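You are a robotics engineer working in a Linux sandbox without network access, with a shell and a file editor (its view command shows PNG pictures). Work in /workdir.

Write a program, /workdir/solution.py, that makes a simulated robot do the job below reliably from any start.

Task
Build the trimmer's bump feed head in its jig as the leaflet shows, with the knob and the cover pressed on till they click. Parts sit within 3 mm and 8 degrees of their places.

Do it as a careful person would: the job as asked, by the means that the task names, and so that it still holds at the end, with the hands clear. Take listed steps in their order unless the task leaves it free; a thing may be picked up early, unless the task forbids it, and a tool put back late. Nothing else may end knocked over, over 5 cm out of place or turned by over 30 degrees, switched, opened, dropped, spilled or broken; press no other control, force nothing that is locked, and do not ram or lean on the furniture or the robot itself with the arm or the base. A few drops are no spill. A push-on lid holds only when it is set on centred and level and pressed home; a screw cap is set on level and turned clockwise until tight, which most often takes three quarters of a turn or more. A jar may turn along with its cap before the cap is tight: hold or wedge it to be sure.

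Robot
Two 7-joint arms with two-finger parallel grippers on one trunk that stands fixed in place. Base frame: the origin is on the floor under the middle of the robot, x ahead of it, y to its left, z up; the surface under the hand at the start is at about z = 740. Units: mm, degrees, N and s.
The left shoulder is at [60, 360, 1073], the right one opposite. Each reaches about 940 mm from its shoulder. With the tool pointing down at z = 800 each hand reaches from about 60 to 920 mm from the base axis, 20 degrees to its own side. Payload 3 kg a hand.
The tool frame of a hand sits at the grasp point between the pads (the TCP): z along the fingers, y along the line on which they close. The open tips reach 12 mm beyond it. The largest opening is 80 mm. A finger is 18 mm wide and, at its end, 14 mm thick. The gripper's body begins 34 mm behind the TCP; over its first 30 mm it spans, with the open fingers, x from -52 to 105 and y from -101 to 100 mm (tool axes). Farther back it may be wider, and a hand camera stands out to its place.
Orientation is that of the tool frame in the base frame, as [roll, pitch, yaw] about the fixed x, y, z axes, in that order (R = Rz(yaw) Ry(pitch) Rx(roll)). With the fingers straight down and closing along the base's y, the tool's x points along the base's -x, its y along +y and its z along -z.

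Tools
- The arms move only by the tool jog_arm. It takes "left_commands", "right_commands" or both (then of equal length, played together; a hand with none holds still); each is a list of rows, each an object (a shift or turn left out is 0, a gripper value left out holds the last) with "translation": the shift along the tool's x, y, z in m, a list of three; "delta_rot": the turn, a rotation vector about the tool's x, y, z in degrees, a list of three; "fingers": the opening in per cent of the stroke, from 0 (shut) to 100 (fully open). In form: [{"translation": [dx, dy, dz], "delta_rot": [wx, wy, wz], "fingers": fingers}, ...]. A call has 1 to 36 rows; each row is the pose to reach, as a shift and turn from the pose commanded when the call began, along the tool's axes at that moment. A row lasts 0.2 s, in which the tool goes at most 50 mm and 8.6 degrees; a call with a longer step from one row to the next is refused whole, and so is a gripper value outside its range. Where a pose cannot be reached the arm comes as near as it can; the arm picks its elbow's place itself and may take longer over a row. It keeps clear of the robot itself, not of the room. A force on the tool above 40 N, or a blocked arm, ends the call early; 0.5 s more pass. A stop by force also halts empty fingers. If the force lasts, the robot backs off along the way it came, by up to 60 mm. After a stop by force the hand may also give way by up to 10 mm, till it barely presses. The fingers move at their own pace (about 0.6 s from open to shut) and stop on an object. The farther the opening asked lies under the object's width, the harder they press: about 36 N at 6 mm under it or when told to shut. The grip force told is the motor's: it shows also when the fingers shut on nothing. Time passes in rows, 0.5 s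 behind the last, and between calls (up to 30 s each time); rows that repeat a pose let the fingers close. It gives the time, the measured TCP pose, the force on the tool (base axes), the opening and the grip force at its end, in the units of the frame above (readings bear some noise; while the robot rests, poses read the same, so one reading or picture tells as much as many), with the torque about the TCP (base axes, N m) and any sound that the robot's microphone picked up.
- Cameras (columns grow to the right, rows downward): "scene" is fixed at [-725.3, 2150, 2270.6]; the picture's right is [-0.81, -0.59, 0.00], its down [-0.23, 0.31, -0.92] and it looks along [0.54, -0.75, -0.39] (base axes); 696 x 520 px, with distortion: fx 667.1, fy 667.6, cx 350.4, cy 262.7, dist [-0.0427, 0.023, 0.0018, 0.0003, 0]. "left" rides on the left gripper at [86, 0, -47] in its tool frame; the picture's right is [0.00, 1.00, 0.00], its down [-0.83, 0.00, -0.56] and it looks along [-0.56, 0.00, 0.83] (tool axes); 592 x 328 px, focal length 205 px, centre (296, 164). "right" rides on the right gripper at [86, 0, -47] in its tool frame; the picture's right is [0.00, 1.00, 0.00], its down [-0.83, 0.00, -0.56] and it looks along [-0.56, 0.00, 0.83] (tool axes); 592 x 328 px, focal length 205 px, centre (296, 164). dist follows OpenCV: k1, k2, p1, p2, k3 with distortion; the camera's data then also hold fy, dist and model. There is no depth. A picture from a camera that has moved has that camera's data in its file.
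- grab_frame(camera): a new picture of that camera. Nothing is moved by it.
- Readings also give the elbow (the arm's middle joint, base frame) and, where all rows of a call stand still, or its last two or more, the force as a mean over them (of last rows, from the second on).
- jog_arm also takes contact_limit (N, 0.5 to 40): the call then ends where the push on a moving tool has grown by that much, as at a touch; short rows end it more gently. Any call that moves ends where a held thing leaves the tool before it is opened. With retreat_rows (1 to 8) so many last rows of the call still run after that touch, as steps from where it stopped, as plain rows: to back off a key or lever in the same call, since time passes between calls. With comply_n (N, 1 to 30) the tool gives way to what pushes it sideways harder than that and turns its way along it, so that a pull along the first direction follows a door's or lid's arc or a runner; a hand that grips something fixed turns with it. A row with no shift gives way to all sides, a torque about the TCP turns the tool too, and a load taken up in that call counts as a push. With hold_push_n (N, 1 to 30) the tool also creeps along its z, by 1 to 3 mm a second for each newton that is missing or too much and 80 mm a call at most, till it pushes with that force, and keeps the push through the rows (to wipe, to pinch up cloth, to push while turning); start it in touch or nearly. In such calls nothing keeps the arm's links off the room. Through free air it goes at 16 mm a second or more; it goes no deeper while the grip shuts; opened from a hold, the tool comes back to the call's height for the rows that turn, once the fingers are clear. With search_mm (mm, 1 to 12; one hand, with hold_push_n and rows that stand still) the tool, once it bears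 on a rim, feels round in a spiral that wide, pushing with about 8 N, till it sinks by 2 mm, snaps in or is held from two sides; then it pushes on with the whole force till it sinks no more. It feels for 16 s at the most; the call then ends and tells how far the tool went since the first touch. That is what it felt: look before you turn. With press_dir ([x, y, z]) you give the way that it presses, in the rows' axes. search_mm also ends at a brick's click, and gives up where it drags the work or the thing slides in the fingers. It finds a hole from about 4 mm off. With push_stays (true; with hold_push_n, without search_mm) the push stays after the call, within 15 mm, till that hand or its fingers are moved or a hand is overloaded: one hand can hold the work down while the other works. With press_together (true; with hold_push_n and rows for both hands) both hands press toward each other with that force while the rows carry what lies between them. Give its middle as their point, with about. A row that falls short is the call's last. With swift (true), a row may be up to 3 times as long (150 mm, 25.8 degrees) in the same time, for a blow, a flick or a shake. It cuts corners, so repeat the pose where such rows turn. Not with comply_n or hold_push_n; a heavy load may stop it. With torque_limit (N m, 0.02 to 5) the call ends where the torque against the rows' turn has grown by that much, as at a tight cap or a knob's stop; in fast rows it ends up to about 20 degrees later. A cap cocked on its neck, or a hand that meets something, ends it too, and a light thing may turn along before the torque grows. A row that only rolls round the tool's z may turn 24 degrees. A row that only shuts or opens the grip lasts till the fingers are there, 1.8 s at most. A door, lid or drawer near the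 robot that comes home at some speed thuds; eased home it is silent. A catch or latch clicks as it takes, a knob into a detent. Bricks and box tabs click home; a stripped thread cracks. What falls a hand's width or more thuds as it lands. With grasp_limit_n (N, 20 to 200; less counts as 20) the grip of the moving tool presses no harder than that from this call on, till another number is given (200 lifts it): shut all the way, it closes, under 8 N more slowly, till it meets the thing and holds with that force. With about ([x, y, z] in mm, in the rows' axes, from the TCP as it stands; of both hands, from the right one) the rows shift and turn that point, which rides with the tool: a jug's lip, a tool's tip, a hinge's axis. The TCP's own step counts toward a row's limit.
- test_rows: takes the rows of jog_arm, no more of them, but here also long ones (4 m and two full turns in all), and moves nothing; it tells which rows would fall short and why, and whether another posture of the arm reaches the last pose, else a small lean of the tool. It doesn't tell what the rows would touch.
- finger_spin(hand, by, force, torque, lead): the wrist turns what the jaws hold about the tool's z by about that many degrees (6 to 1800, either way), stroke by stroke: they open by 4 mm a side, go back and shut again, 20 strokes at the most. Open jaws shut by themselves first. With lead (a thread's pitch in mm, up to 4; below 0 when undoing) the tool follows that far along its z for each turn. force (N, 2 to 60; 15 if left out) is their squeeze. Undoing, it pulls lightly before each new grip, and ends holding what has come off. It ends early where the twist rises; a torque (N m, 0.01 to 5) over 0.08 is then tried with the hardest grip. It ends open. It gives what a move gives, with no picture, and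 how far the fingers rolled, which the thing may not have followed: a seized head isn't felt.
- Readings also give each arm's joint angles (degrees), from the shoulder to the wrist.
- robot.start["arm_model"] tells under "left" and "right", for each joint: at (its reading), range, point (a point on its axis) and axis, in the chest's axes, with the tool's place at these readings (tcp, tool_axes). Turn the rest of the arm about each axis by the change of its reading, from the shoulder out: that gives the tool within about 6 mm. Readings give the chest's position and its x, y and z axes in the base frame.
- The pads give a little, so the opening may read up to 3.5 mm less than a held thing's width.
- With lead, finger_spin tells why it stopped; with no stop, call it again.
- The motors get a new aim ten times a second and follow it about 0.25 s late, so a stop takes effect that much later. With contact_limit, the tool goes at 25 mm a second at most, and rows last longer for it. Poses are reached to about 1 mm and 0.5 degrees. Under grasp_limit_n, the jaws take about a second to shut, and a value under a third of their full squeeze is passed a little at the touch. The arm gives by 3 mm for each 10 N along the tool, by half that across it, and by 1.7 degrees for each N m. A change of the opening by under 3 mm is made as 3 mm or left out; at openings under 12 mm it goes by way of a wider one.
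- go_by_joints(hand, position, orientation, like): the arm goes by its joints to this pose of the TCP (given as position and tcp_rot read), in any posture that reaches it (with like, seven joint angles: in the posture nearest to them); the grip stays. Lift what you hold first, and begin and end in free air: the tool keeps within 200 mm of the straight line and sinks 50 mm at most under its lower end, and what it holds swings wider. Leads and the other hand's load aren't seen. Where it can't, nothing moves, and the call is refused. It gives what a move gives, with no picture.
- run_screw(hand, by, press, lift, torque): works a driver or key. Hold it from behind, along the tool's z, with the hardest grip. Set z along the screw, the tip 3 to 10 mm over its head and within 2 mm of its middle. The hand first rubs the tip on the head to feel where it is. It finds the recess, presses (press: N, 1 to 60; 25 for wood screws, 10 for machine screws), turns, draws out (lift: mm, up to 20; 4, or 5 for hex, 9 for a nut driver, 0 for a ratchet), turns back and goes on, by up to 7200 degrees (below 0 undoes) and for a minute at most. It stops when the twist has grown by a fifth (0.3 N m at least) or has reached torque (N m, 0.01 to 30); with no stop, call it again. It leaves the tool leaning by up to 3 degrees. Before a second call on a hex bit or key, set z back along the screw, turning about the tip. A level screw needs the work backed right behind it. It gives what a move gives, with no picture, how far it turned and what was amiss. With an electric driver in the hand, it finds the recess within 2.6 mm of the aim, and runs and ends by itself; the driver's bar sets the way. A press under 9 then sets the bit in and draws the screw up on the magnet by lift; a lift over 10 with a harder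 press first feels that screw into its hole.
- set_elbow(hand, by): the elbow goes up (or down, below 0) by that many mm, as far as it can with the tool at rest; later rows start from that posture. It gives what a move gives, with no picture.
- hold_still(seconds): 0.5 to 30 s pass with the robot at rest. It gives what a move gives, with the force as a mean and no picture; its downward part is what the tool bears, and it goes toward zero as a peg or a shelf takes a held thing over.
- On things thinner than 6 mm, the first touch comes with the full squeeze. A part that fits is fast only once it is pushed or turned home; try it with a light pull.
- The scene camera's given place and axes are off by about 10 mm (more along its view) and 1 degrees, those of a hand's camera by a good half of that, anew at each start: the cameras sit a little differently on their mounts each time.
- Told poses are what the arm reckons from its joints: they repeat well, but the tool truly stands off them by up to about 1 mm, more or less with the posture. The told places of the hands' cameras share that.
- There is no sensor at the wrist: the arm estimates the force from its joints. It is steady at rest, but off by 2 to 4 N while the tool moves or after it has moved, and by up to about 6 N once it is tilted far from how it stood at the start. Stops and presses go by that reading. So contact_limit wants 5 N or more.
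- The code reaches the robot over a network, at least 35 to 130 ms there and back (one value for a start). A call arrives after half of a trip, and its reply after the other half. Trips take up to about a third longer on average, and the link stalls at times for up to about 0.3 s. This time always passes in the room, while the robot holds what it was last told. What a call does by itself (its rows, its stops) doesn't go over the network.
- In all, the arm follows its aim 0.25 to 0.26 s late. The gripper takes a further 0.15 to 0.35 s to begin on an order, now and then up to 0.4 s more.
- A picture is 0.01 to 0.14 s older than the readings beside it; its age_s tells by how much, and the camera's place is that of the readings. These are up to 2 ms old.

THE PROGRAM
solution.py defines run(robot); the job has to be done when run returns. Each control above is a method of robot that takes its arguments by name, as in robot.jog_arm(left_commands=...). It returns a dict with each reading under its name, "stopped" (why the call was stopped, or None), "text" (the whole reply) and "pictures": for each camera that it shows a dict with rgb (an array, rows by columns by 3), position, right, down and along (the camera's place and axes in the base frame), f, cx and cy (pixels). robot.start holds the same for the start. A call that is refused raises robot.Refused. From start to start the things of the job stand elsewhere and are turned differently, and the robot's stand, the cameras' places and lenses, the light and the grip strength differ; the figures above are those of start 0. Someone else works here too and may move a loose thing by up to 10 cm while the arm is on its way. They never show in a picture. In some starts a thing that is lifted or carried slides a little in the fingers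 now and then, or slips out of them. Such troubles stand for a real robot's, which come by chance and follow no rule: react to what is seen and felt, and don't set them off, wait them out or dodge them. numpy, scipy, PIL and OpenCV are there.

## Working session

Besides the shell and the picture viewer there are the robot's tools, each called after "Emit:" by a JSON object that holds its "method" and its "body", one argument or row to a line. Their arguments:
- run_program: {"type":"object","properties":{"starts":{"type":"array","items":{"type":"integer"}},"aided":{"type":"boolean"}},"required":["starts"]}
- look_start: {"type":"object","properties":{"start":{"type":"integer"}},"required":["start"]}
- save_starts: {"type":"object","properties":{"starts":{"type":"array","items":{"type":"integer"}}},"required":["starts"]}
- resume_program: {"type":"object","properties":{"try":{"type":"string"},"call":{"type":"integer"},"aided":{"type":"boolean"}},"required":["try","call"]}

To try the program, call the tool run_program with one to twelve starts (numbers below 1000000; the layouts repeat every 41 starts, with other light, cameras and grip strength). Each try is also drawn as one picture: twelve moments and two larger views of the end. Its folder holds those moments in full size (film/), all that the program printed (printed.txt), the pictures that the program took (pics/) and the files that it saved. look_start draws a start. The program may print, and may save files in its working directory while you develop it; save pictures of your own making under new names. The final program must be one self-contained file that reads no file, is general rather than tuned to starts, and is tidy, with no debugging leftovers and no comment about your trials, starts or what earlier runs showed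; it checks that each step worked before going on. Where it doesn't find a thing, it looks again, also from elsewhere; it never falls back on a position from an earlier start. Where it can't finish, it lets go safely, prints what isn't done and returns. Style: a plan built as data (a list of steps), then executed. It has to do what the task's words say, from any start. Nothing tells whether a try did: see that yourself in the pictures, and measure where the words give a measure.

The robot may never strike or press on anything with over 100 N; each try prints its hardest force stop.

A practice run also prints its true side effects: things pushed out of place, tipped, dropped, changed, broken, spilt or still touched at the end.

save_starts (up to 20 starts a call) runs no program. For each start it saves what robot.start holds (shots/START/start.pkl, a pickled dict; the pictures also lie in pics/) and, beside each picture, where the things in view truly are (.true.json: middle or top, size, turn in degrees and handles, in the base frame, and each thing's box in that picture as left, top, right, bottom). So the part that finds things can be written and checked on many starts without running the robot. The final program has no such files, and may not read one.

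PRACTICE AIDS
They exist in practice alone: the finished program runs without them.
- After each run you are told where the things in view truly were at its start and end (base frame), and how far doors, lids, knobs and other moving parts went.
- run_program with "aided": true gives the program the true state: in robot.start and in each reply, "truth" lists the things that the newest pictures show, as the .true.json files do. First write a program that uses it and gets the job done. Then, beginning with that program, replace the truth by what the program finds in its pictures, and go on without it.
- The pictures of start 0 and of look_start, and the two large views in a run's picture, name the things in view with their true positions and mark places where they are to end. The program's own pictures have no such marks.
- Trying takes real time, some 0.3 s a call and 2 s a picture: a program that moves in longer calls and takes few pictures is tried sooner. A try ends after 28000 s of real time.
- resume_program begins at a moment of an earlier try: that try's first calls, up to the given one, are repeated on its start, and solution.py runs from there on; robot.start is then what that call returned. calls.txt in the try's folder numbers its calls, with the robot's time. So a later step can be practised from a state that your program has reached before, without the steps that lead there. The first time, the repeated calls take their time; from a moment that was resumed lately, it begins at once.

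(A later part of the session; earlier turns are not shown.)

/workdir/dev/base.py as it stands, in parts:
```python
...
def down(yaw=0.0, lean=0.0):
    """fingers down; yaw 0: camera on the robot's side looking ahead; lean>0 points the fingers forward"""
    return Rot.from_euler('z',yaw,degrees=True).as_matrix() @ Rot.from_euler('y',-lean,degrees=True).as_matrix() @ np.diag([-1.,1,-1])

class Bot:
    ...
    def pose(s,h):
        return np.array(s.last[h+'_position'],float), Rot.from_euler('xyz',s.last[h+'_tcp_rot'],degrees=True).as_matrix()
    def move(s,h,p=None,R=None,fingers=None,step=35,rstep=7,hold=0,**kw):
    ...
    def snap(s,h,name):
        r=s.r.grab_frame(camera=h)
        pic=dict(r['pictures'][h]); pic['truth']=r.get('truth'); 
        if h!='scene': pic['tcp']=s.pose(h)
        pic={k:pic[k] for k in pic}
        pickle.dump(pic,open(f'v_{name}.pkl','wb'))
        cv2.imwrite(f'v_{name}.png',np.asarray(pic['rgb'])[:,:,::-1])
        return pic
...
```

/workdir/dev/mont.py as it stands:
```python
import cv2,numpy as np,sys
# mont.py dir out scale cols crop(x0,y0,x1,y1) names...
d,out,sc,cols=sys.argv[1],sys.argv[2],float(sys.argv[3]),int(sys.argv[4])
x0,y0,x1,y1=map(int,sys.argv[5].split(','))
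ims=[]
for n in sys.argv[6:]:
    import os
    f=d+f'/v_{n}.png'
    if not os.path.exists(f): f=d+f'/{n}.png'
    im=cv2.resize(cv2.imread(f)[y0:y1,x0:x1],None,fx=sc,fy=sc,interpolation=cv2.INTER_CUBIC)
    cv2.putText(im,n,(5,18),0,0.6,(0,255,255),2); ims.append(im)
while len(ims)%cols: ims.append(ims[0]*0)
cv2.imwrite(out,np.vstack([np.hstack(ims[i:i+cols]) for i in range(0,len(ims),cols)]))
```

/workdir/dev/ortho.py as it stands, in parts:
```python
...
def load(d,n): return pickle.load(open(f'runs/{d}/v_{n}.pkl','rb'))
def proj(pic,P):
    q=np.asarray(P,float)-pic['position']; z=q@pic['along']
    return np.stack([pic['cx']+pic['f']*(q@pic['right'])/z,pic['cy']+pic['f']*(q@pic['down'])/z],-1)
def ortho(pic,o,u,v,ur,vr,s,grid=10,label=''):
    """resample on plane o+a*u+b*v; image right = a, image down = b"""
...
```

```bash
cd /workdir; cat > dev/fit0.py <<'E'
import sys; sys.path.insert(0,'/workdir/dev')
from ortho import *
from scipy.spatial.transform import Rotation as Rot
from scipy.optimize import least_squares
def corrected(pic,c,mode='cam'):
    t,R=pic['tcp']
    C=np.c_[pic['right'],pic['down'],pic['along']]; pos=pic['position']
    if mode=='tcp':
        a=np.radians(34.23); C=R@np.c_[[0,1,0],[-np.cos(a),0,-np.sin(a)],[-np.sin(a),0,np.cos(a)]]; pos=t+R@[86.2,0,-48]
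    C=C@Rot.from_rotvec(c[3:6],degrees=True).as_matrix()
    q=dict(pic); q.update(position=pos+R@c[:3],right=C[:,0],down=C[:,1],along=C[:,2])
    if len(c)>6: q['f']=pic['f']*(1+c[6]/100)
    return q
def circle(c,r,z,a0=0,a1=360,n=60):
    a=np.radians(np.linspace(a0,a1,n,endpoint=a1-a0<360))
    return np.c_[c[0]+r*np.cos(a),c[1]+r*np.sin(a),np.full(n,z)],np.c_[-np.sin(a),np.cos(a),0*a]
def seg(a,b,n=20):
    a,b=np.array(a,float),np.array(b,float); s=(np.arange(n)+.5)/n
    return a+s[:,None]*(b-a),np.tile((b-a)/np.linalg.norm(b-a),(n,1))
def cat(l): return np.vstack([x[0] for x in l]),np.vstack([x[1] for x in l])
def measure(pic,P,T,reach):
    uv=proj(pic,P); d=proj(pic,P+0.1*T)-uv; d/=np.linalg.norm(d,axis=1)[:,None]; n=np.c_[-d[:,1],d[:,0]]
    s=np.arange(-reach-1,reach+1.01,0.25)
    im=np.asarray(pic['rgb']).astype(np.float32); prof=0
    for k in (-1,0,1):
        q=(uv[:,None]+s[None,:,None]*n[:,None]+k*d[:,None]-0.5).astype(np.float32)
        prof=prof+cv2.remap(im,q[...,0],q[...,1],cv2.INTER_CUBIC)/3
    g=np.linalg.norm(prof[:,4:]-prof[:,:-4],axis=2); ss=s[2:-2]
    w=g*np.exp(-0.5*(ss/(reach*0.8))**2); i=np.clip(w.argmax(1),3,len(ss)-4); r=np.arange(len(P))
    win=i[:,None]+np.arange(-3,4); gw=g[r[:,None],win]; gw=np.maximum(gw-0.5*gw.max(1,keepdims=True),0)+1e-9
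    off=(gw*ss[win]).sum(1)/gw.sum(1)
    ok=(g[r,i]>6)&(uv[:,0]>4)&(uv[:,0]<588)&(uv[:,1]>4)&(uv[:,1]<232)&((P-pic['position'])@pic['along']>20)
    return uv+off[:,None]*n,n,ok
def fit(pics,model,x0,cam,prior=None,reaches=(10,6,4,3,2,2,1.5)):
    x=np.array(x0,float)
    for re in reaches:
        ms=[measure(cam(p,x),*model(x,p),re) for p in pics]
        def res(x):
            r=[((proj(cam(p,x),model(x,p)[0])-m)*n).sum(1)[ok] for p,(m,n,ok) in zip(pics,ms)]
            if prior: r.append(prior(x))
            return np.concatenate(r)
        o=least_squares(res,x,loss='cauchy',f_scale=max(re/6,0.25)); x=o.x
    print('n',len(o.fun),'median',np.median(abs(o.fun)).round(3))
    return x
def draw(pic,P,s=3,box=None):
    im=cv2.resize(np.ascontiguousarray(np.asarray(pic['rgb'])[:,:,::-1]),None,fx=s,fy=s,interpolation=cv2.INTER_CUBIC)
    for u in proj(pic,P): 
        if abs(u).max()<2000: cv2.circle(im,tuple(int(v) for v in u*s),1,(0,255,0),-1)
    if box: im=im[int(box[1]*s):int(box[3]*s),int(box[0]*s):int(box[2]*s)]
    return im
if __name__=='__main__':
  d='006_start0'
  board=cat([seg([815,-260,754],[815,220,754],60),seg([615,-260,754],[615,220,754],60),seg([615,220,754],[815,220,754],30),seg([615,-260,754],[815,-260,754],30)])
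  def model(x,p):
    return cat([board]+[circle(x[9:11],r,x[11],a0,a1,30) for r in x[7:9] for a0,a1 in ((-70,70),(110,250))])
  for names in (['hous0','hous1','hous2','hous3','hold0','hold1','eye0','eye2','eye3','eye4','spring0','spring3'],['hous_r0','hous_r1','cover0','cover1','cover2','knob0','knob2','bolt0','bolt2']):
    pics=[load(d,n) for n in names]
    for mode in ('cam','tcp'):
        x=fit(pics,model,[0]*7+[45,42,695,-20,798],lambda p,x:corrected(p,x[:7],mode),reaches=(14,10,8,6,4,3,2,2,1.5),prior=lambda x:(x[7:]-[45,42,695,-20,798])*0.3)
        print(mode,np.round(x,2))
        np.save(f'/tmp/cal_{names[0]}_{mode}.npy',x)
    cv2.imwrite(f'/tmp/{names[0]}.png',np.hstack([draw(corrected(p,x[:7],mode),model(x,p)[0],2,(130,0,460,260)) for p in pics[:2]]))
E
python3 dev/fit0.py; python3 -c "
import cv2,numpy as np
cv2.imwrite('/tmp/a.png',np.vstack([cv2.imread('/tmp/hous0.png'),cv2.imread('/tmp/hous_r0.png')]))"
```

```text
n 1014 median 0.241
cam [-3.8200e+00  4.4700e+00  3.4600e+00 -1.9000e-01 -2.0000e-02 -4.3000e-01
  1.6000e+00  4.2920e+01  4.2920e+01  6.9373e+02 -2.0050e+01  7.9998e+02]
n 1018 median 0.216
tcp [-5.8800e+00  4.9700e+00  6.2000e+00  2.0000e-02 -1.4000e-01 -4.8000e-01
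 -7.2000e-01  4.2980e+01  4.2980e+01  6.9509e+02 -2.0540e+01  7.9886e+02]
n 849 median 0.162
cam [ 1.4800e+00  2.9600e+00  2.3600e+00 -0.0000e+00 -6.0000e-02  4.8000e-01
 -6.8000e-01  4.2910e+01  4.2910e+01  6.9491e+02 -1.9460e+01  7.9861e+02]
n 851 median 0.316
tcp [ 2.4300e+00  2.8500e+00  7.1000e-01 -1.9000e-01  1.2000e-01  4.2000e-01
  9.2000e-01  4.3110e+01  4.3110e+01  6.9479e+02 -1.8530e+01  7.9847e+02]
```

View /tmp/a.png

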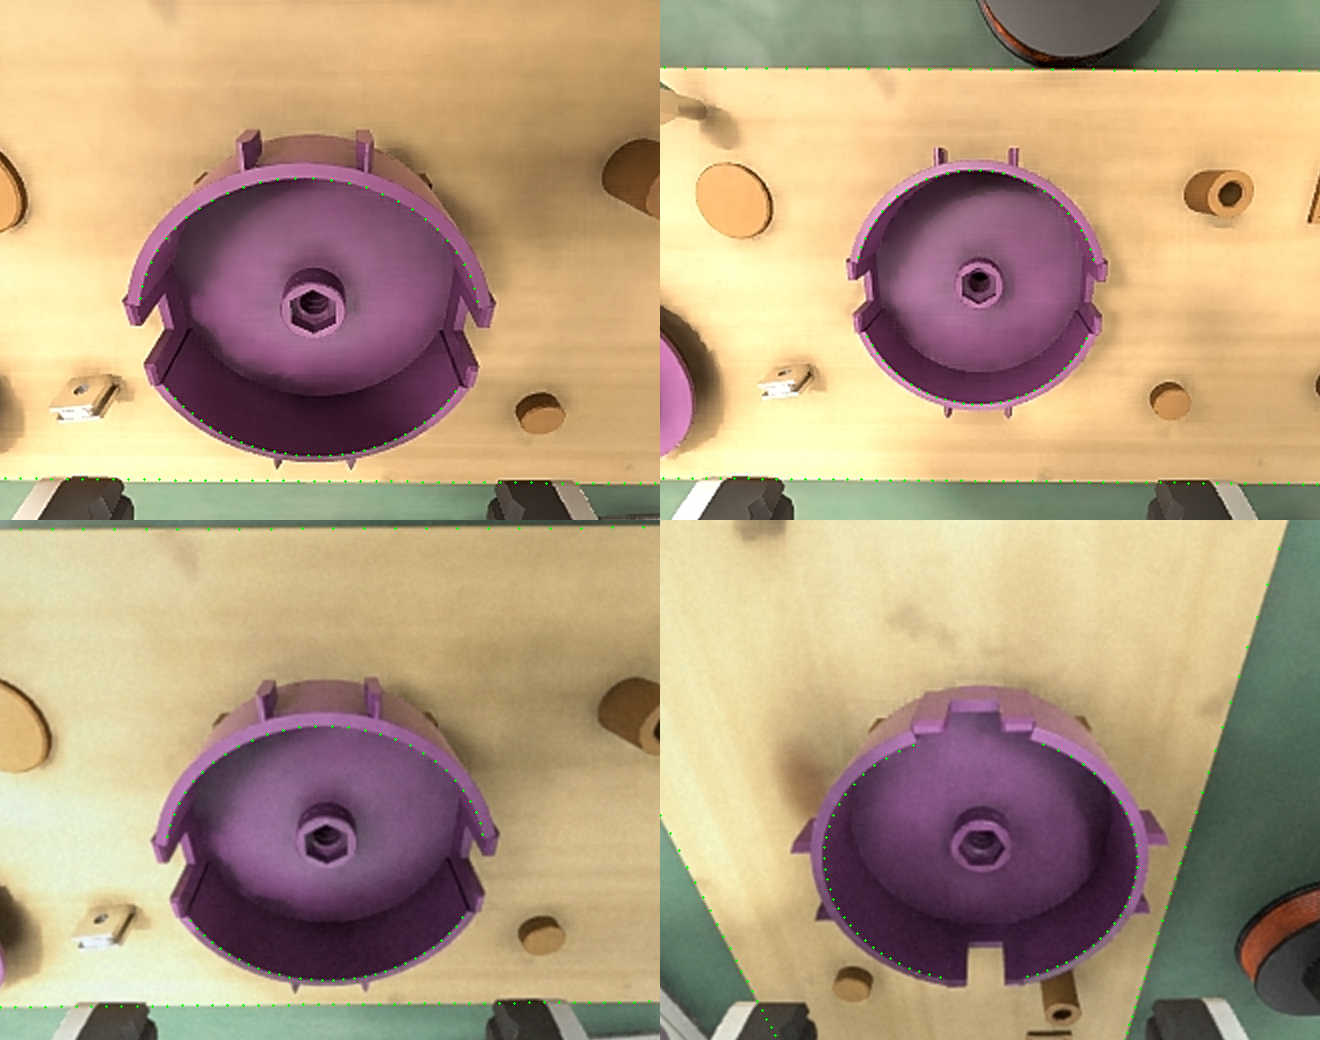

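```bash
cd /workdir; sed -i 's|    return np.stack(\[pic\[.cx.\]+pic\[.f.\]\*(q@pic\[.right.\])/z,pic\[.cy.\]+pic\[.f.\]\*(q@pic\[.down.\])/z\],-1)|    a,b=(q@pic["right"])/z,(q@pic["down"])/z; k=1+pic.get("k1",0)*np.minimum(a*a+b*b,4)\n    return np.stack([pic["cx"]+pic["f"]*a*k,pic["cy"]+pic["f"]*b*k],-1)|' dev/ortho.py; cat > dev/fit1.py <<'E'
from fit0 import *
np.set_printoptions(suppress=True,linewidth=200)
d='006_start0'
board=cat([seg([815,-260,754],[815,220,754],120),seg([615,-260,754],[615,220,754],120),seg([615,220,754],[815,220,754],50),seg([615,-260,754],[815,-260,754],50)])
for names in (['hous0','hous1','hous2','hous3','hold0','hold1','eye0','eye2','eye3','eye4','spring0','spring3'],['hous_r0','hous_r1','cover0','cover1','cover2','knob0','knob2','bolt0','bolt2']):
    pics=[load(d,n) for n in names]
    for i,p in enumerate(pics): p['i']=i
    for mode in ('cam','tcp'):
      x0=np.load(f'/tmp/cal_{names[0]}_{mode}.npy')
      def model(x,p):
        return cat([board]+[circle(x[9:11],r,x[11],a0,a1,30) for r in x[7:9] for a0,a1 in ((-70,70),(110,250))])
      def cam(p,x):
        q=corrected(p,x[:7],mode); q['k1']=x[12]/100; q['cx']=q['cx']+x[13]; q['cy']=q['cy']+x[14]; q['position']=q['position']+x[15+3*p['i']:18+3*p['i']]; return q
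      x0[7]=46
      x=fit(pics,model,np.r_[x0,0,0,0,np.zeros(3*len(pics))],cam,reaches=(4,3,2,2,1.5,1.5),prior=lambda x:np.r_[(x[7:12]-[46,43,695,-20,798])*0.3,x[13:15]*0.1,x[15:]*0.4])
      print(mode,np.round(x[:15],2)); print(np.round(x[15:].reshape(-1,3).T,1))
      np.save(f'/tmp/cal1_{names[0]}_{mode}.npy',x)
E
cd dev; sed -i "s#f'runs/#f'/workdir/runs/#" ortho.py; python3 fit1.py
```

```text
n 1456 median 0.093
cam [ -5.93   4.75   5.63   0.01  -0.04  -0.44  -0.09  45.89  42.98 694.83 -19.79 798.76   0.03  -0.2    0.05]
[[ 0.1  0.2  0.7  0.3  0.1  0.2 -0.1 -0.   0.3  1.6 -0.   0.2]
 [-0.2 -0.3  1.4  0.9  0.1 -0.4  0.1  1.   0.   0.   0.4 -0.5]
 [-0.2  0.1 -0.  -0.2 -0.   0.3  0.   0.1  0.3 -0.7 -0.1  0.1]]
n 1453 median 0.097
tcp [ -4.92   5.22   5.16  -0.09  -0.07  -0.45   0.35  45.92  43.01 694.84 -19.92 798.89   0.04  -0.32   0.48]
[[ 0.2  0.  -0.8 -0.3  0.5  0.1 -0.  -0.8  0.3  1.2 -0.1 -0.1]
 [ 0.1 -0.3  0.4  0.1  0.1 -0.4  1.   0.3  0.   1.   0.6  0.5]
 [-0.2  0.2  0.4 -0.1 -0.2  0.2  0.2 -0.2  0.3 -0.2 -0.2 -0. ]]
n 1268 median 0.09
cam [  2.79   2.42   1.25  -0.14  -0.06   0.48   0.55  45.95  42.94 694.84 -20.08 798.72  -0.06  -0.04  -0.14]
[[ 0.3 -0.6 -0.1 -0.  -1.   0.2  0.   0.1  0.2]
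 [-0.2 -0.3 -0.4  0.2 -0.5 -0.1 -0.3  0.4 -0.3]
 [-0.1  0.1  0.1  0.1  0.2  0.1 -0.1 -0.  -0.3]]
n 1270 median 0.096
tcp [  2.85   1.85   0.9   -0.25  -0.03   0.44   0.97  45.97  42.96 694.75 -20.21 798.81  -0.05   0.16   0.05]
[[ 0.5 -1.8 -0.3  0.2 -1.6 -0.1  0.   0.4  0.7]
 [-0.3 -0.7 -0.   0.3 -1.2 -0.2 -0.5  0.3 -0.1]
 [ 0.2 -0.5 -0.4  0.6  0.3  0.  -0.1  0.1 -0.2]]
```

```bash
cd /workdir/dev; cat > cal6.py <<'E'
from fit0 import *
np.set_printoptions(suppress=True,linewidth=200)
L=['hous0','hous1','hous2','hous3','hold0','hold1','eye0','eye2','eye3','eye4','spring0','spring3'];Rr=['hous_r0','hous_r1','cover0','cover1','cover2','knob0','knob2','bolt0','bolt2']
def get(n):
    names=L if (n in L or n[:3] in('eye','spr','spo')) else Rr
    x=np.load(f'/tmp/cal1_{names[0]}_cam.npy'); q=corrected(load('006_start0',n),x[:7]); q['cx']+=x[13]; q['cy']+=x[14]
    if n in names: i=names.index(n); q['position']=q['position']+x[15+3*i:18+3*i]
    return q
E
python3 - <<'E'
from cal6 import *
o=np.array([694.83,-19.8,0])
Z=np.array([0,0,1.])
r1=[ortho(get('hous2'),o+798.7*Z,[1,0,0],[0,-1,0],(-20,20),(-52,-32),12,2,'slot top z798.7'),ortho(get('hous0'),o+798.7*Z,[1,0,0],[0,-1,0],(-20,20),(-52,-32),12,2,'slot top h0'),ortho(get('hous1'),o+798.7*Z,[0,1,0],[1,0,0],(-20,20),(-56,-36),12,2,'ribs')]
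r2=[ortho(get('hous2'),o+[0,-43,0],[1,0,0],[0,0,-1],(-20,20),(-802,-760),12,2,'far slot inner face'),ortho(get('hous2'),o+[0,46,0],[1,0,0],[0,0,-1],(-20,20),(-802,-760),12,2,'near slot outer face'),ortho(get('hous0'),o+[-49.5,0,0],[0,1,0],[0,0,-1],(-20,20),(-802,-760),12,2,'rib face')]
r3=[ortho(get(n),o+773*Z,[1,0,0],[0,-1,0],(-20,20),(-15,15),12,2,n+' z773') for n in ('hous0','hous1','hous2')]
cv2.imwrite('/tmp/a.png',np.vstack([np.hstack(r) for r in (r1,r2,r3)]))
E
```

```text
(no output)
```

View /tmp/a.png

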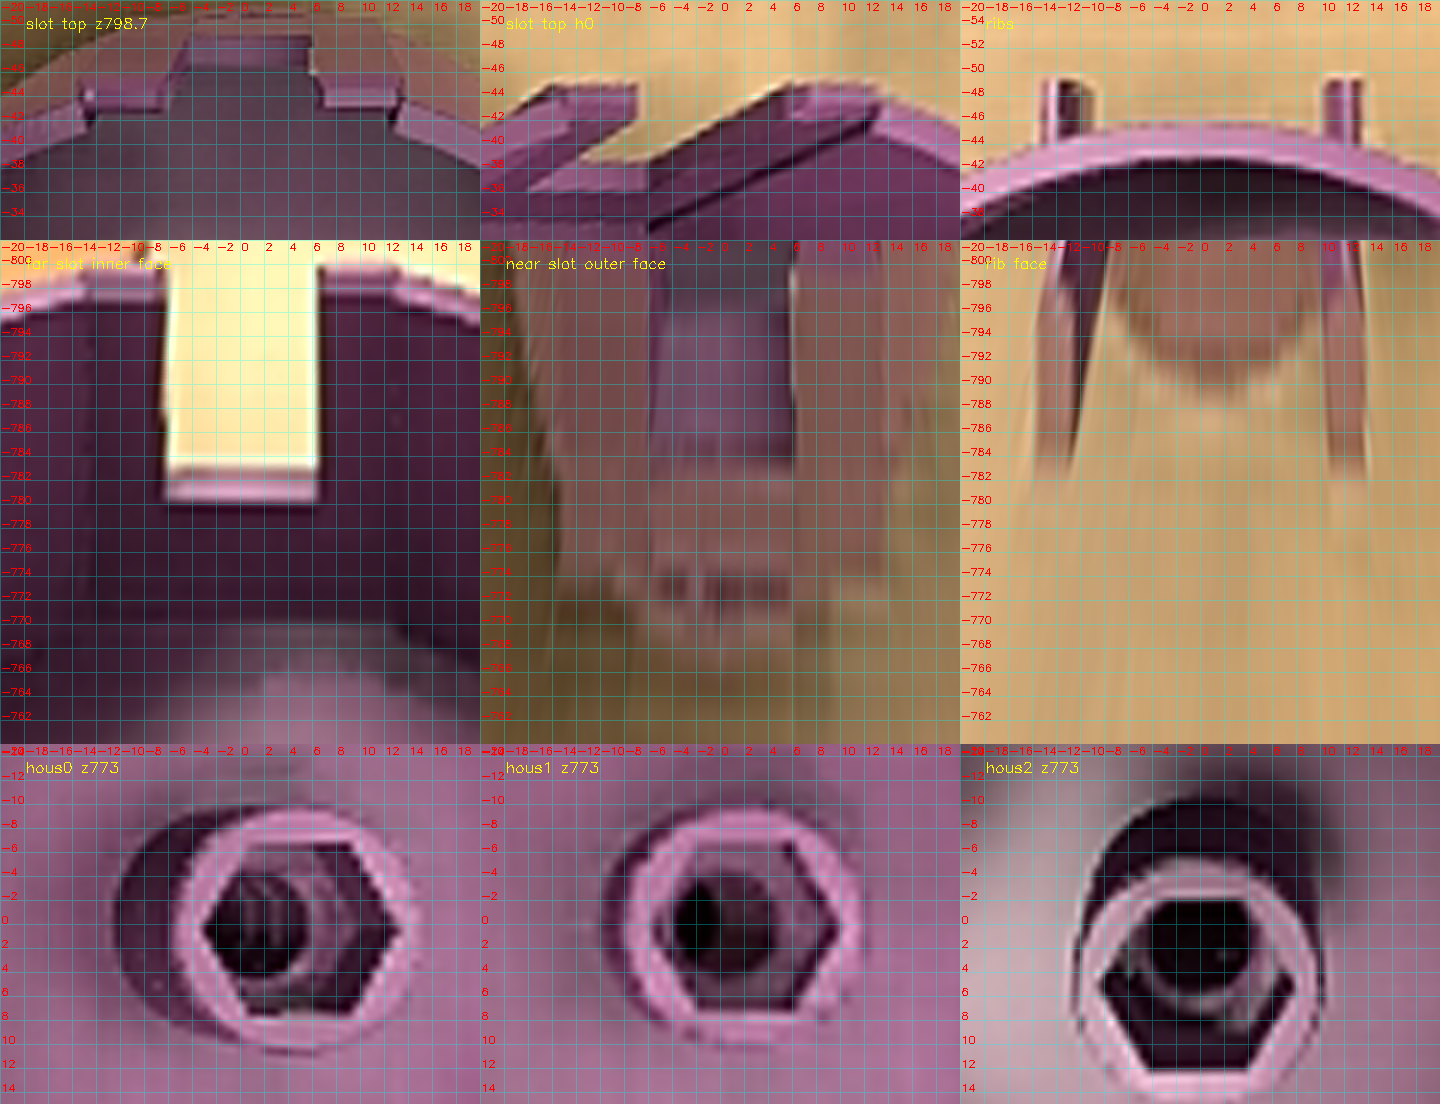

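```bash
cd /workdir/dev; python3 - <<'E'
from cal6 import *
Z=np.array([0,0,1.])
a=np.radians(-136); t=np.array([np.cos(a),np.sin(a),0]); w=np.cross(Z,t); o=np.array([583,160,0.])
r1=[ortho(get(n),o+758*Z,w,t,(-14,14),(-14,14),13,2,n+' top') for n in ('eye1','eye3','eye2')]+[ortho(get('eye4'),o+4.5*t+749*Z,w,-Z,(-14,14),(-14,14),13,2,'face')]
o2=np.array([630,-133,0.])
r2=[ortho(get('eye2'),o+749*Z-9*w*np.sign(w@(o-get('eye2')['position'])),t,-Z,(-14,14),(-14,14),13,2,'side'),ortho(get('bolt0'),o2+786*Z,[1,0,0],[0,-1,0],(-14,14),(-14,14),13,2,'bolt top'),ortho(get('bolt2'),o2+780*Z+[-7.5,0,0],[0,1,0],-Z,(-14,14),(-14,14),13,2,'bolt corner'),ortho(get('bolt2'),o2+764*Z+[-4,0,0],[0,1,0],-Z,(-14,14),(-14,14),13,2,'shank')]
o3=np.array([745,-200,0.]);o4=np.array([632,-232,0.])
r3=[ortho(get('cover2'),o3+783*Z,[1,0,0],[0,-1,0],(-56,56),(-56,56),3.25,10,'cover 783'),ortho(get('cover2'),o3+775*Z,[1,0,0],[0,-1,0],(-56,56),(-56,56),3.25,10,'cover 775'),ortho(get('knob2'),o3+770*Z+[-49,0,0],[0,1,0],-Z,(-20,20),(-20,20),9.1,2,'tab'),ortho(get('knob0'),o4+781*Z,[1,0,0],[0,-1,0],(-50,30),(-40,40),4.55,5,'knob top')]
rows=[np.hstack([i[:364,:364] for i in r]) for r in (r1,r2,r3)]
cv2.imwrite('/tmp/a.png',np.vstack(rows))
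E
```

```text
(no output)
```

View /tmp/a.png

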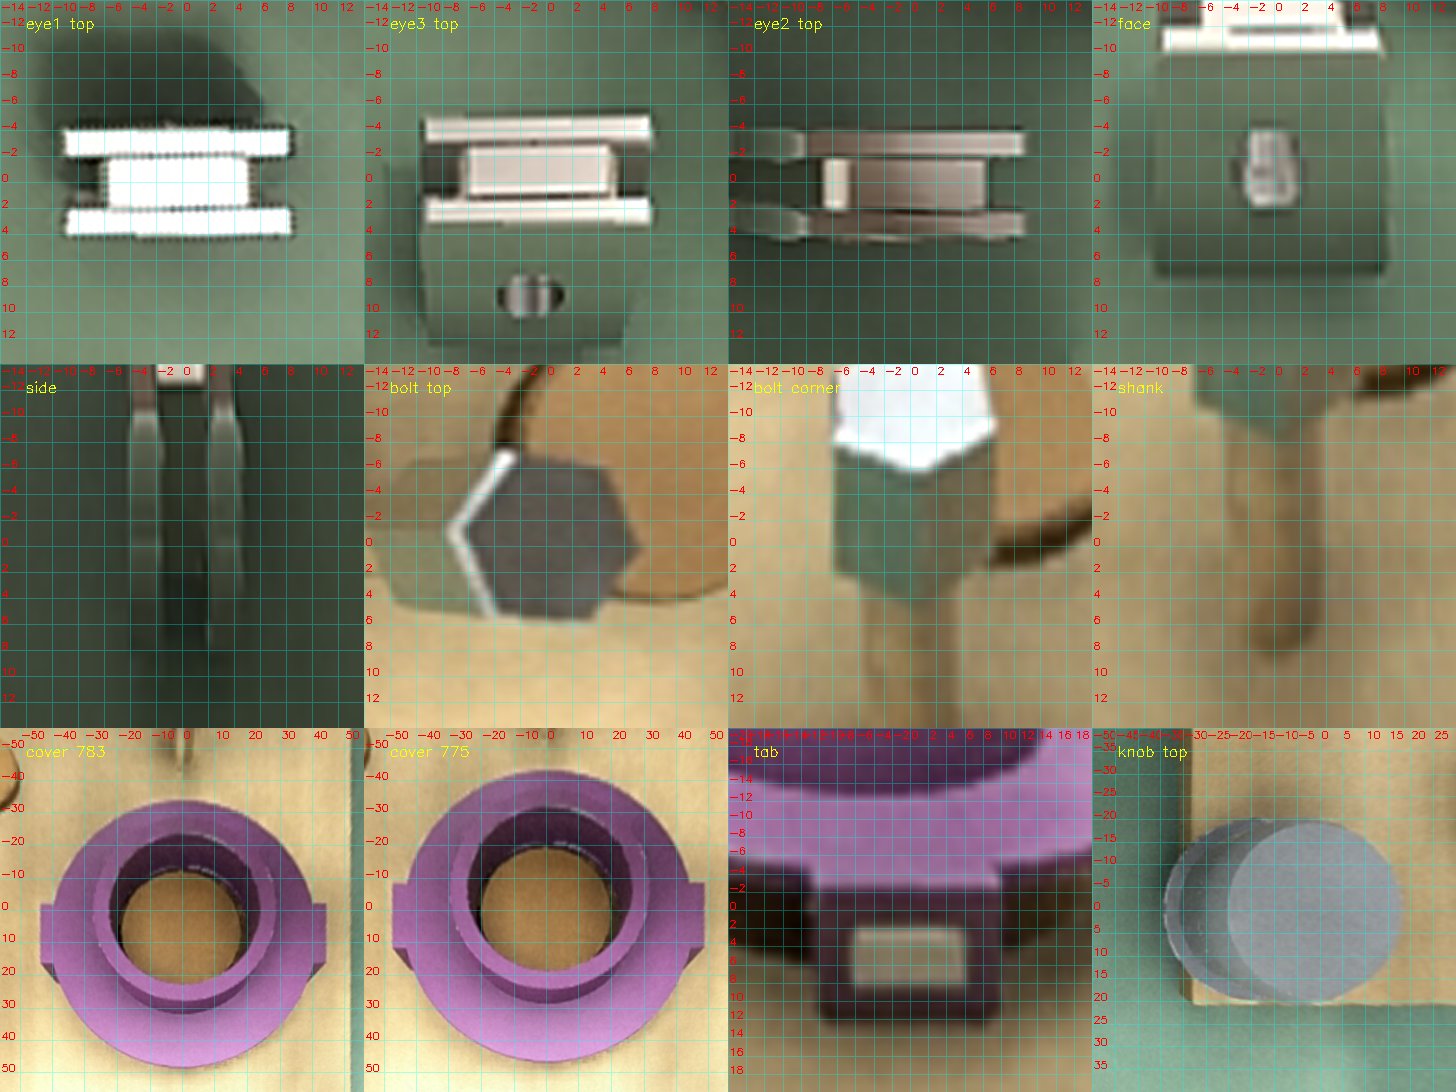

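```bash
cd /workdir; cat >> dev/base.py <<'E'
    def fine(s,h,p,R,n=4,tol=0.25):
        for i in range(n):
            s.move(h,p,R)
            if np.abs(s.pose(h)[0]-p).max()<tol: break
    def grip(s,h,mm,**kw):
        s.last=s.r.jog_arm(**{h+'_commands':[{'fingers':mm/0.8}]},**kw)
        print('grip',mm,'gap',s.last[h+'_finger_gap'],'force',s.last[h+'_finger_force'],'F',s.last[h+'_force'],s.last['stopped'],s.last['t'])
    def extra(s):
        keys=('t:','left_','right_','chest','left joints','right joints')
        print('   >>',[l for l in s.last['text'].split('\n') if not l.startswith(keys)])
    def truth(s,cam,name):
        r=s.r.grab_frame(camera=cam)
        l=[t for t in r['truth'] if name in t['name']]
        for t in l: print('   truth',t['name'],t['centre'],t['yaw'],t['tilt'],t['foot_top_z'])
        return l
E
cat dev/base.py > solution.py; cat >> solution.py <<'E'
def run(robot):
    b=Bot(robot); h='left'; H=np.array([695,30,0.])
    b.move('right',[470,-400,1100],down(0))
    def pick(xy,z,yaw,op,lim=None):
        p,R=b.pose(h); b.move(h,[p[0],p[1],870])
        b.move(h,[*xy,870],down(yaw),fingers=op/0.8); b.fine(h,[*xy,z],down(yaw))
        b.grip(h,0,**({'grasp_limit_n':lim} if lim else {})); b.move(h,[*xy,870],down(yaw),step=20)
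    def put(xy,z0,z1,yaw,name,op,push=10):
        b.move(h,[*xy,870],down(yaw)); b.fine(h,[*xy,z0],down(yaw)); b.snap(h,name+'_pre'); b.truth(h,name[:3])
        b.move(h,[*xy,z1],down(yaw),step=2,contact_limit=push); b.extra(); b.snap(h,name+'_in'); b.truth(h,name[:3])
        b.grip(h,op); b.move(h,[*xy,850],down(yaw),step=15); b.snap(h,name+'_out'); b.truth(h,name[:3])
    r=robot.test_rows(left_commands=[{'translation':[-0.2,0,0.1]},{'translation':[-0.45,-0.3,0.2]},{'translation':[0,0,0],'delta_rot':[0,0,170]},{'translation':[0,0,0],'delta_rot':[0,0,290]}]); print(r)
    # bolt yaw -63: flats along its x -> closing axis at -63 (mod 60): tool yaw = -63-90 mod 60 = 27
    pick([626,106],792,27,30,30)
    put(H[:2],820,788,0,'bolt',24)
    pick([576,113],763,-146+90,26,30)
    put(H[:2]+[0,44],826,800,0,'eye1',18)
    pick([752,-48],777,88-90,26,30)
    put(H[:2]+[0,-44],826,800,0,'eye2',18)
    pick([752,162],780,0,45,20)
    put(H[:2],820,793,0,'spring',36)
    pick([568,207],777,0,55,40)
    put(H[:2],845,795,0,'spool',50)
    h='left'
    pick([573,-67],763,0,65,40)
    put(H[:2],850,800,0,'knob',60,30)
E
```

```text
(no output)
```

Emit:
{"method": "run_program", "body": {
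  "starts": [26],
  "aided": true
}}

```text
start 26: the program ran to its end; ended at 137 s after 130 calls; force stops 0; side effects: none; picture: runs/008_start26/film.png
truly, at the start (base frame, mm): arbor bolt middle [626.0, 106.0, 770.0], turned -63.0 degrees; line eyelet middle [752.0, -48.0, 763.0], turned 88.0 degrees; line eyelet middle [576.0, 113.0, 749.0], turned -146.0 degrees; bump spring middle [752.0, 162.0, 767.0], turned 101.0 degrees; wound line spool middle [568.0, 207.0, 758.0], turned 33.0 degrees; bump knob middle [573.0, -67.0, 753.0], turned 13.0 degrees; trimmer head cover middle [745.0, -150.0, 769.0], turned -90.0 degrees; orange t-shirt middle [684.0, -372.0, 777.0], its own corners (two of the hem, then the upper outer ends) [[613.0, -371.0, 741.0], [683.0, -358.0, 742.0], [736.0, -461.0, 741.0], [635.0, -298.0, 742.0]], the middle of its top edge [773.0, -383.0, 745.0], 18% lying open; trimmer head housing middle [695.0, 30.0, 776.0], turned -90.0 degrees; trimmer head kit board middle [715.0, 30.0, 758.0], turned -90.0 degrees
truly, at the end (base frame, mm): line eyelet middle [696.0, -14.0, 789.0], turned 91.0 degrees; line eyelet middle [694.0, 74.0, 789.0], turned -90.0 degrees; wound line spool middle [695.0, 30.0, 792.0], turned 33.0 degrees; bump knob middle [695.0, 30.0, 809.0], turned 12.0 degrees; trimmer head cover middle [745.0, -150.0, 769.0], turned -90.0 degrees; trimmer head housing middle [695.0, 30.0, 776.0], turned -89.0 degrees; trimmer head kit board middle [715.0, 30.0, 758.0], turned -90.0 degrees; bump feed head leaflet middle [962.0, 47.0, 873.0], turned -88.0 degrees; orange t-shirt middle [684.0, -372.0, 777.0], its own corners (two of the hem, then the upper outer ends) [[613.0, -371.0, 741.0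], [683.0, -358.0, 742.0], [736.0, -461.0, 741.0], [635.0, -298.0, 742.0]], the middle of its top edge [773.0, -383.0, 745.0], 18% lying open
as asked; the commanded pose now lies on the row's line, as far along as the tool got"]
   truth wound line spool [695.0, 29.0, 792.0] 33.0 0 [773.0, 811.0]
grip 50 gap 49.7 force 0.1 F [1.3, -1.1, 1.2] None 111.3
move left [695.  30. 850.] err [ 0.3  0.4 -0.2] [ 0.  -0.2  0.3] F [1.2, -0.8, -0.5] gap 49.7 None t 112.5
   truth wound line spool [694.0, 30.0, 792.0] 33.0 0 [773.0, 810.0]
move left [695.3  30.4 870. ] err [ 0.1 -0.8  0. ] [-0.   0.1  0. ] F [0.8, -0.1, -1.5] gap 49.7 None t 113.6
move left [573. -67. 870.] err [0.1 0.4 0.5] [-0.2  0.3  0.2] F [2.6, -1.9, 1.2] gap 64.6 None t 115.2
move left [573. -67. 763.] err [ 0.3 -0.4 -0.7] [-0.1  0.  -0.3] F [1.4, 0.2, 1.5] gap 64.6 None t 116.6
move left [573. -67. 763.] err [0.7 0.  0.7] [ 0.4 -0.3  0.2] F [1.5, 0.2, 0.9] gap 64.6 None t 117.4
move left [573. -67. 763.] err [-0.7  0.3  0.1] [-0.1 -0.   0.2] F [1.3, -0.7, 1.0] gap 64.6 None t 118.2
move left [573. -67. 763.] err [-0.3 -0.5  0.1] [-0.1  0.  -0.3] F [1.1, -0.7, 0.4] gap 64.6 None t 119.1
grip 0 gap 42.5 force 34.0 F [1.0, -0.7, 0.6] None 120.8
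move left [573. -67. 870.] err [ 0.   0.2 -0.4] [0.1 0.2 0.2] F [1.4, -1.0, -0.3] gap 42.5 None t 122.6
move left [695.  30. 870.] err [ 0.2  0.7 -0.3] [-0.2 -0.2 -0.3] F [1.0, -0.1, 0.2] gap 42.5 None t 124.4
move left [695.  30. 850.] err [ 0.1 -0.9  0.1] [0.1 0.2 0.2] F [1.2, -0.6, 0.7] gap 42.5 None t 125.4
move left [695.  30. 850.] err [0.  0.7 0.1] [0.1 0.3 0.2] F [0.6, -1.3, 0.7] gap 42.5 None t 126.2
move left [695.  30. 850.] err [ 0.  -0.5 -0.2] [-0.2 -0.2 -0.3] F [0.6, -0.2, 0.5] gap 42.5 None t 127.0
move left [695.  30. 850.] err [ 0.  -0.4 -0.3] [-0.2 -0.2 -0.3] F [0.6, -0.2, 0.6] gap 42.5 None t 127.8
   truth bump knob [695.0, 29.0, 840.0] 13.0 0 [827.0, 854.0]
move left [695.  30. 800.] err [ 1.4 -0.2 18.1] [ 0.  -0.3  0.1] F [1.3, -0.2, 2.6] gap 42.5 stopped in row 25 (left hand): the force on the tool changed by as much as was asked; the commanded pose now lies on the row's line, as far along as the tool got t 133.9
   >> ['heard: snap', "stopped in row 25 (left hand): the force on the tool changed by as much as was asked; the commanded pose now lies on the row's line, as far along as the tool got"]
   truth bump knob [697.0, 30.0, 809.0] 12.0 1 [795.0, 823.0]
grip 60 gap 60.5 force 0.0 F [0.6, -1.1, 0.7] None 135.3
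move left [695.  30. 850.] err [-0.3  0.1  0.2] [0.3 0.1 0.1] F [2.3, -1.2, 0.2] gap 60.5 None t 136.6
   truth bump knob [695.0, 30.0, 809.0] 12.0 0 [795.0, 822.0]
```

```bash
cd /workdir; cut -c1-260 runs/008_start26/printed.txt | sed 's/; the commanded pose.*//; s/stopped in row/ROW/; s/(left hand): the force on the tool changed by as much as was asked//' | awk 'NR<=32 || /truth|>>|grip|ROW/' | head -110; head -c 1500 runs/008_start26/printed.txt | sed -n 2p;  python3 dev/mont.py runs/008_start26 /tmp/a.png 2 4 206,130,386,300 bolt_pre bolt_in bolt_out eye1_pre eye1_in eye1_out eye2_pre eye2_in spring_pre spring_in spring_out spool_pre spool_in spool_out knob_pre knob_in
```

```text
move right [ 470. -400. 1100.] err [ 0.  -0.3 -0.1] [-0.1  0.  -0. ] F [-0.1, -0.8, 0.2] gap 79.9 None t 1.8
{'stopped': None, 'text': 'left hand would fall short: row 2, 3, 4 (row 2: the arm is stretched; short by 136.0 mm and 0.0 degrees; another posture of the arm reaches the last pose)', 'left hand would fall short': 'row 2, 3, 4 (row 2: the arm is stretched; sho
move left [457.3 295.5 870. ] err [-0.9 -0.1 -0.4] [-0.   0.1 -0. ] F [0.8, -0.8, 1.6] gap 79.9 None t 3.7
move left [626. 106. 870.] err [ 0.9 -0.2  0.3] [-0.  -0.2 -0.2] F [1.3, -0.2, -0.3] gap 30.4 None t 6.0
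move left [626. 106. 792.] err [ 0.1 -0.1  1.2] [ 0.1 -0.1  0. ] F [1.5, -0.8, 0.8] gap 30.4 None t 7.2
move left [626. 106. 792.] err [-0.2  0.1 -0.3] [ 0.1 -0.1  0. ] F [2.1, -0.7, 0.9] gap 30.4 None t 8.0
move left [626. 106. 792.] err [-0.2  0.2 -0.2] [ 0.1  0.4 -0. ] F [1.5, -0.4, 0.6] gap 30.4 None t 8.8
grip 0 gap 12.1 force 28.9 F [0.9, -0.2, 0.6] None 10.2
move left [626. 106. 870.] err [-0.6  0.6 -0.5] [ 0.1 -0.1  0. ] F [0.8, -1.9, 0.3] gap 12.1 None t 11.8
move left [695.  30. 870.] err [-0.2 -1.1  0.5] [ 0.1 -0.2  0.2] F [-0.3, -0.5, 0.4] gap 12.1 None t 13.2
move left [695.  30. 820.] err [-0.1  0.2  0.2] [0. 0. 0.] F [1.0, -1.0, 0.8] gap 12.1 None t 14.3
   truth arbor bolt [695.0, 30.0, 798.0] -90.0 1 [782.0, 814.0]
move left [695.  30. 788.] err [ 0.6 -0.5  5.3] [0. 0. 0.] F [1.2, -0.6, 1.0] gap 12.1 ROW 17 
   >> ["ROW 17 
   truth arbor bolt [695.0, 29.0, 771.0] -90.0 1 [755.0, 787.0]
grip 24 gap 24.1 force 0.0 F [1.1, -1.1, 0.8] None 20.3
move left [695.  30. 850.] err [ 0.1 -0.7 -0.4] [0. 0. 0.] F [1.0, -0.3, -0.8] gap 24.1 None t 21.7
   truth arbor bolt [695.0, 30.0, 771.0] -90.0 0 [755.0, 787.0]
move left [695.1  29.3 870. ] err [-0.1  0.9  0.7] [0. 0. 0.] F [1.1, -1.9, 0.2] gap 24.1 None t 22.9
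move left [576. 113. 870.] err [ 0.2  0.3 -0.6] [-0.1 -0.2  0.3] F [1.5, -2.0, 0.2] gap 27.2 None t 25.2
move left [576. 113. 763.] err [ 0.  -0.5  0.3] [ 0.1  0.2 -0.4] F [1.0, -1.4, 1.8] gap 27.2 None t 26.6
move left [576. 113. 763.] err [-0.3 -0.5  0.3] [0.1 0.1 0.1] F [0.9, -1.2, 2.4] gap 27.2 None t 27.4
move left [576. 113. 763.] err [-0.4  0.5  0.1] [0.1 0.2 0.1] F [1.1, -1.1, 1.9] gap 27.2 None t 28.2
move left [576. 113. 763.] err [-0.5  0.1  0.1] [ 0.1 -0.3  0.1] F [1.1, -0.8, 2.2] gap 27.2 None t 29.1
grip 0 gap 7.7 force 27.3 F [0.8, -1.3, 1.9] None 30.7
move left [576. 113. 870.] err [-1.3 -0.1 -0.5] [-0. -0.  0.] F [0.4, -1.3, -0.6] gap 7.7 None t 32.5
move left [695.  74. 870.] err [0.2 0.5 0. ] [-0.4 -0.1 -0.2] F [0.4, -1.3, 1.1] gap 7.7 None t 35.1
move left [695.  74. 826.] err [ 0.6 -0.4  0.7] [ 0.3 -0.1 -0.1] F [-0.3, -0.7, 0.7] gap 7.7 None t 36.1
move left [695.  74. 826.] err [ 0.   0.8 -0.7] [-0.1  0.2 -0.1] F [0.2, -1.3, 0.6] gap 7.7 None t 36.9
move left [695.  74. 826.] err [ 0.3 -0.7  0.5] [0.3 0.  0.4] F [0.6, -0.9, -0.6] gap 7.7 None t 37.7
move left [695.  74. 826.] err [-0.3  0.1 -0.7] [-0.4 -0.2 -0.1] F [0.8, -0.7, 0.6] gap 7.7 None t 38.5
   truth line eyelet [752.0, -48.0, 763.0] 88.0 0 [754.0, 772.0]
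   truth line eyelet [694.0, 74.0, 812.0] -90.0 0 [803.0, 821.0]
   >> []
   truth line eyelet [752.0, -48.0, 763.0] 88.0 0 [754.0, 772.0]
   truth line eyelet [695.0, 74.0, 789.0] -90.0 0 [780.0, 798.0]
grip 18 gap 17.8 force 0.0 F [-0.5, -0.8, 0.8] None 43.9
   truth line eyelet [752.0, -48.0, 763.0] 88.0 0 [754.0, 772.0]
   truth line eyelet [695.0, 73.0, 789.0] -90.0 0 [780.0, 798.0]
grip 0 gap 7.7 force 27.5 F [1.4, -0.7, 1.1] None 54.3
   truth line eyelet [696.0, -14.0, 811.0] 90.0 1 [802.0, 820.0]
   truth line eyelet [695.0, 73.0, 789.0] -90.0 0 [780.0, 798.0]
move left [695. -14. 800.] err [ 0.1 -0.6 19.6] [-0.2  0.2 -0.1] F [-1.3, -0.8, 2.5] gap 7.7 ROW 7 
   >> ["ROW 7 
   truth line eyelet [697.0, -14.0, 806.0] 90.0 1 [797.0, 815.0]
   truth line eyelet [694.0, 74.0, 790.0] -89.0 1 [780.0, 799.0]
grip 18 gap 17.8 force 0.1 F [0.4, -0.9, 1.3] None 64.1
   truth line eyelet [696.0, -14.0, 789.0] 91.0 0 [780.0, 798.0]
   truth line eyelet [694.0, 74.0, 789.0] -89.0 0 [780.0, 798.0]
grip 0 gap 23.8 force 20.5 F [-0.1, -0.8, -1.0] None 73.8
   truth bump spring [695.0, 30.0, 808.0] 101.0 1 [794.0, 821.0]
   >> []
   truth bump spring [695.0, 30.0, 783.0] 101.0 0 [770.0, 796.0]
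grip 36 gap 35.6 force 0.1 F [1.7, -0.6, 1.7] None 86.1
   truth bump spring [695.0, 30.0, 783.0] 101.0 0 [770.0, 796.0]
grip 0 gap 32.6 force 34.4 F [1.6, -0.6, 0.6] None 97.5
   truth wound line spool [695.0, 30.0, 826.0] 33.0 0 [807.0, 845.0]
move left [695.  30. 795.] err [ 0.1 -1.  15. ] [-0.  -0.1 -0.1] F [1.1, -1.5, 2.1] gap 32.6 ROW 21 
   >> ["ROW 21 
   truth wound line spool [695.0, 29.0, 792.0] 33.0 0 [773.0, 811.0]
grip 50 gap 49.7 force 0.1 F [1.3, -1.1, 1.2] None 111.3
   truth wound line spool [694.0, 30.0, 792.0] 33.0 0 [773.0, 810.0]
grip 0 gap 42.5 force 34.0 F [1.0, -0.7, 0.6] None 120.8
   truth bump knob [695.0, 29.0, 840.0] 13.0 0 [827.0, 854.0]
move left [695.  30. 800.] err [ 1.4 -0.2 18.1] [ 0.  -0.3  0.1] F [1.3, -0.2, 2.6] gap 42.5 ROW 25 
   >> ['heard: snap', "ROW 25 
   truth bump knob [697.0, 30.0, 809.0] 12.0 1 [795.0, 823.0]
grip 60 gap 60.5 force 0.0 F [0.6, -1.1, 0.7] None 135.3
   truth bump knob [695.0, 30.0, 809.0] 12.0 0 [795.0, 822.0]
{'stopped': None, 'text': 'left hand would fall short: row 2, 3, 4 (row 2: the arm is stretched; short by 136.0 mm and 0.0 degrees; another posture of the arm reaches the last pose)', 'left hand would fall short': 'row 2, 3, 4 (row 2: the arm is stretched; short by 136.0 mm and 0.0 degrees; another posture of the arm reaches the last pose)', 'truth': [{'name': 'arbor bolt', 'centre': [626.0, 106.0, 770.0], 'size': [13.0, 15.0, 32.0], 'yaw': -63.0, 'tilt': 0, 'foot_top_z': [754.0, 786.0]}, {'name': 'line eyelet', 'centre': [752.0, -48.0, 763.0], 'size': [9.0, 18.0, 18.0], 'yaw': 88.0, 'tilt': 0, 'foot_top_z': [754.0, 772.0]}, {'name': 'line eyelet', 'centre': [576.0, 113.0, 749.0], 'size': [9.0, 18.0, 18.0], 'yaw': -146.0, 'tilt': 0, 'foot_top_z': [740.0, 758.0]}, {'name': 'bump spring', 'centre': [752.0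, 162.0, 767.0], 'size': [25.0, 25.0, 26.0], 'yaw': 101.0, 'tilt': 0, 'foot_top_z': [754.0, 780.0]}, {'name': 'wound line spool', 'centre': [568.0, 207.0, 758.0], 'size': [74.0, 74.0, 37.0], 'yaw': 33.0, 'tilt': 0, 'foot_top_z': [740.0, 777.0]}, {'name': 'bump knob', 'centre': [573.0, -67.0, 753.0], 'size': [52.0, 52.0, 27.0], 'yaw': 13.0, 'tilt': 0, 'foot_top_z': [740.0, 767.0]}, {'name': 'trimmer head cover', 'centre': [745.0, -150.0, 769.0], 'size': [92.0, 98.0, 27.0], 'yaw': -90.0, 'tilt': 0, 'foot_top_z': [756.0, 783.0]}, {'name': 'orange t-shirt', 'centre': [684.0,
```

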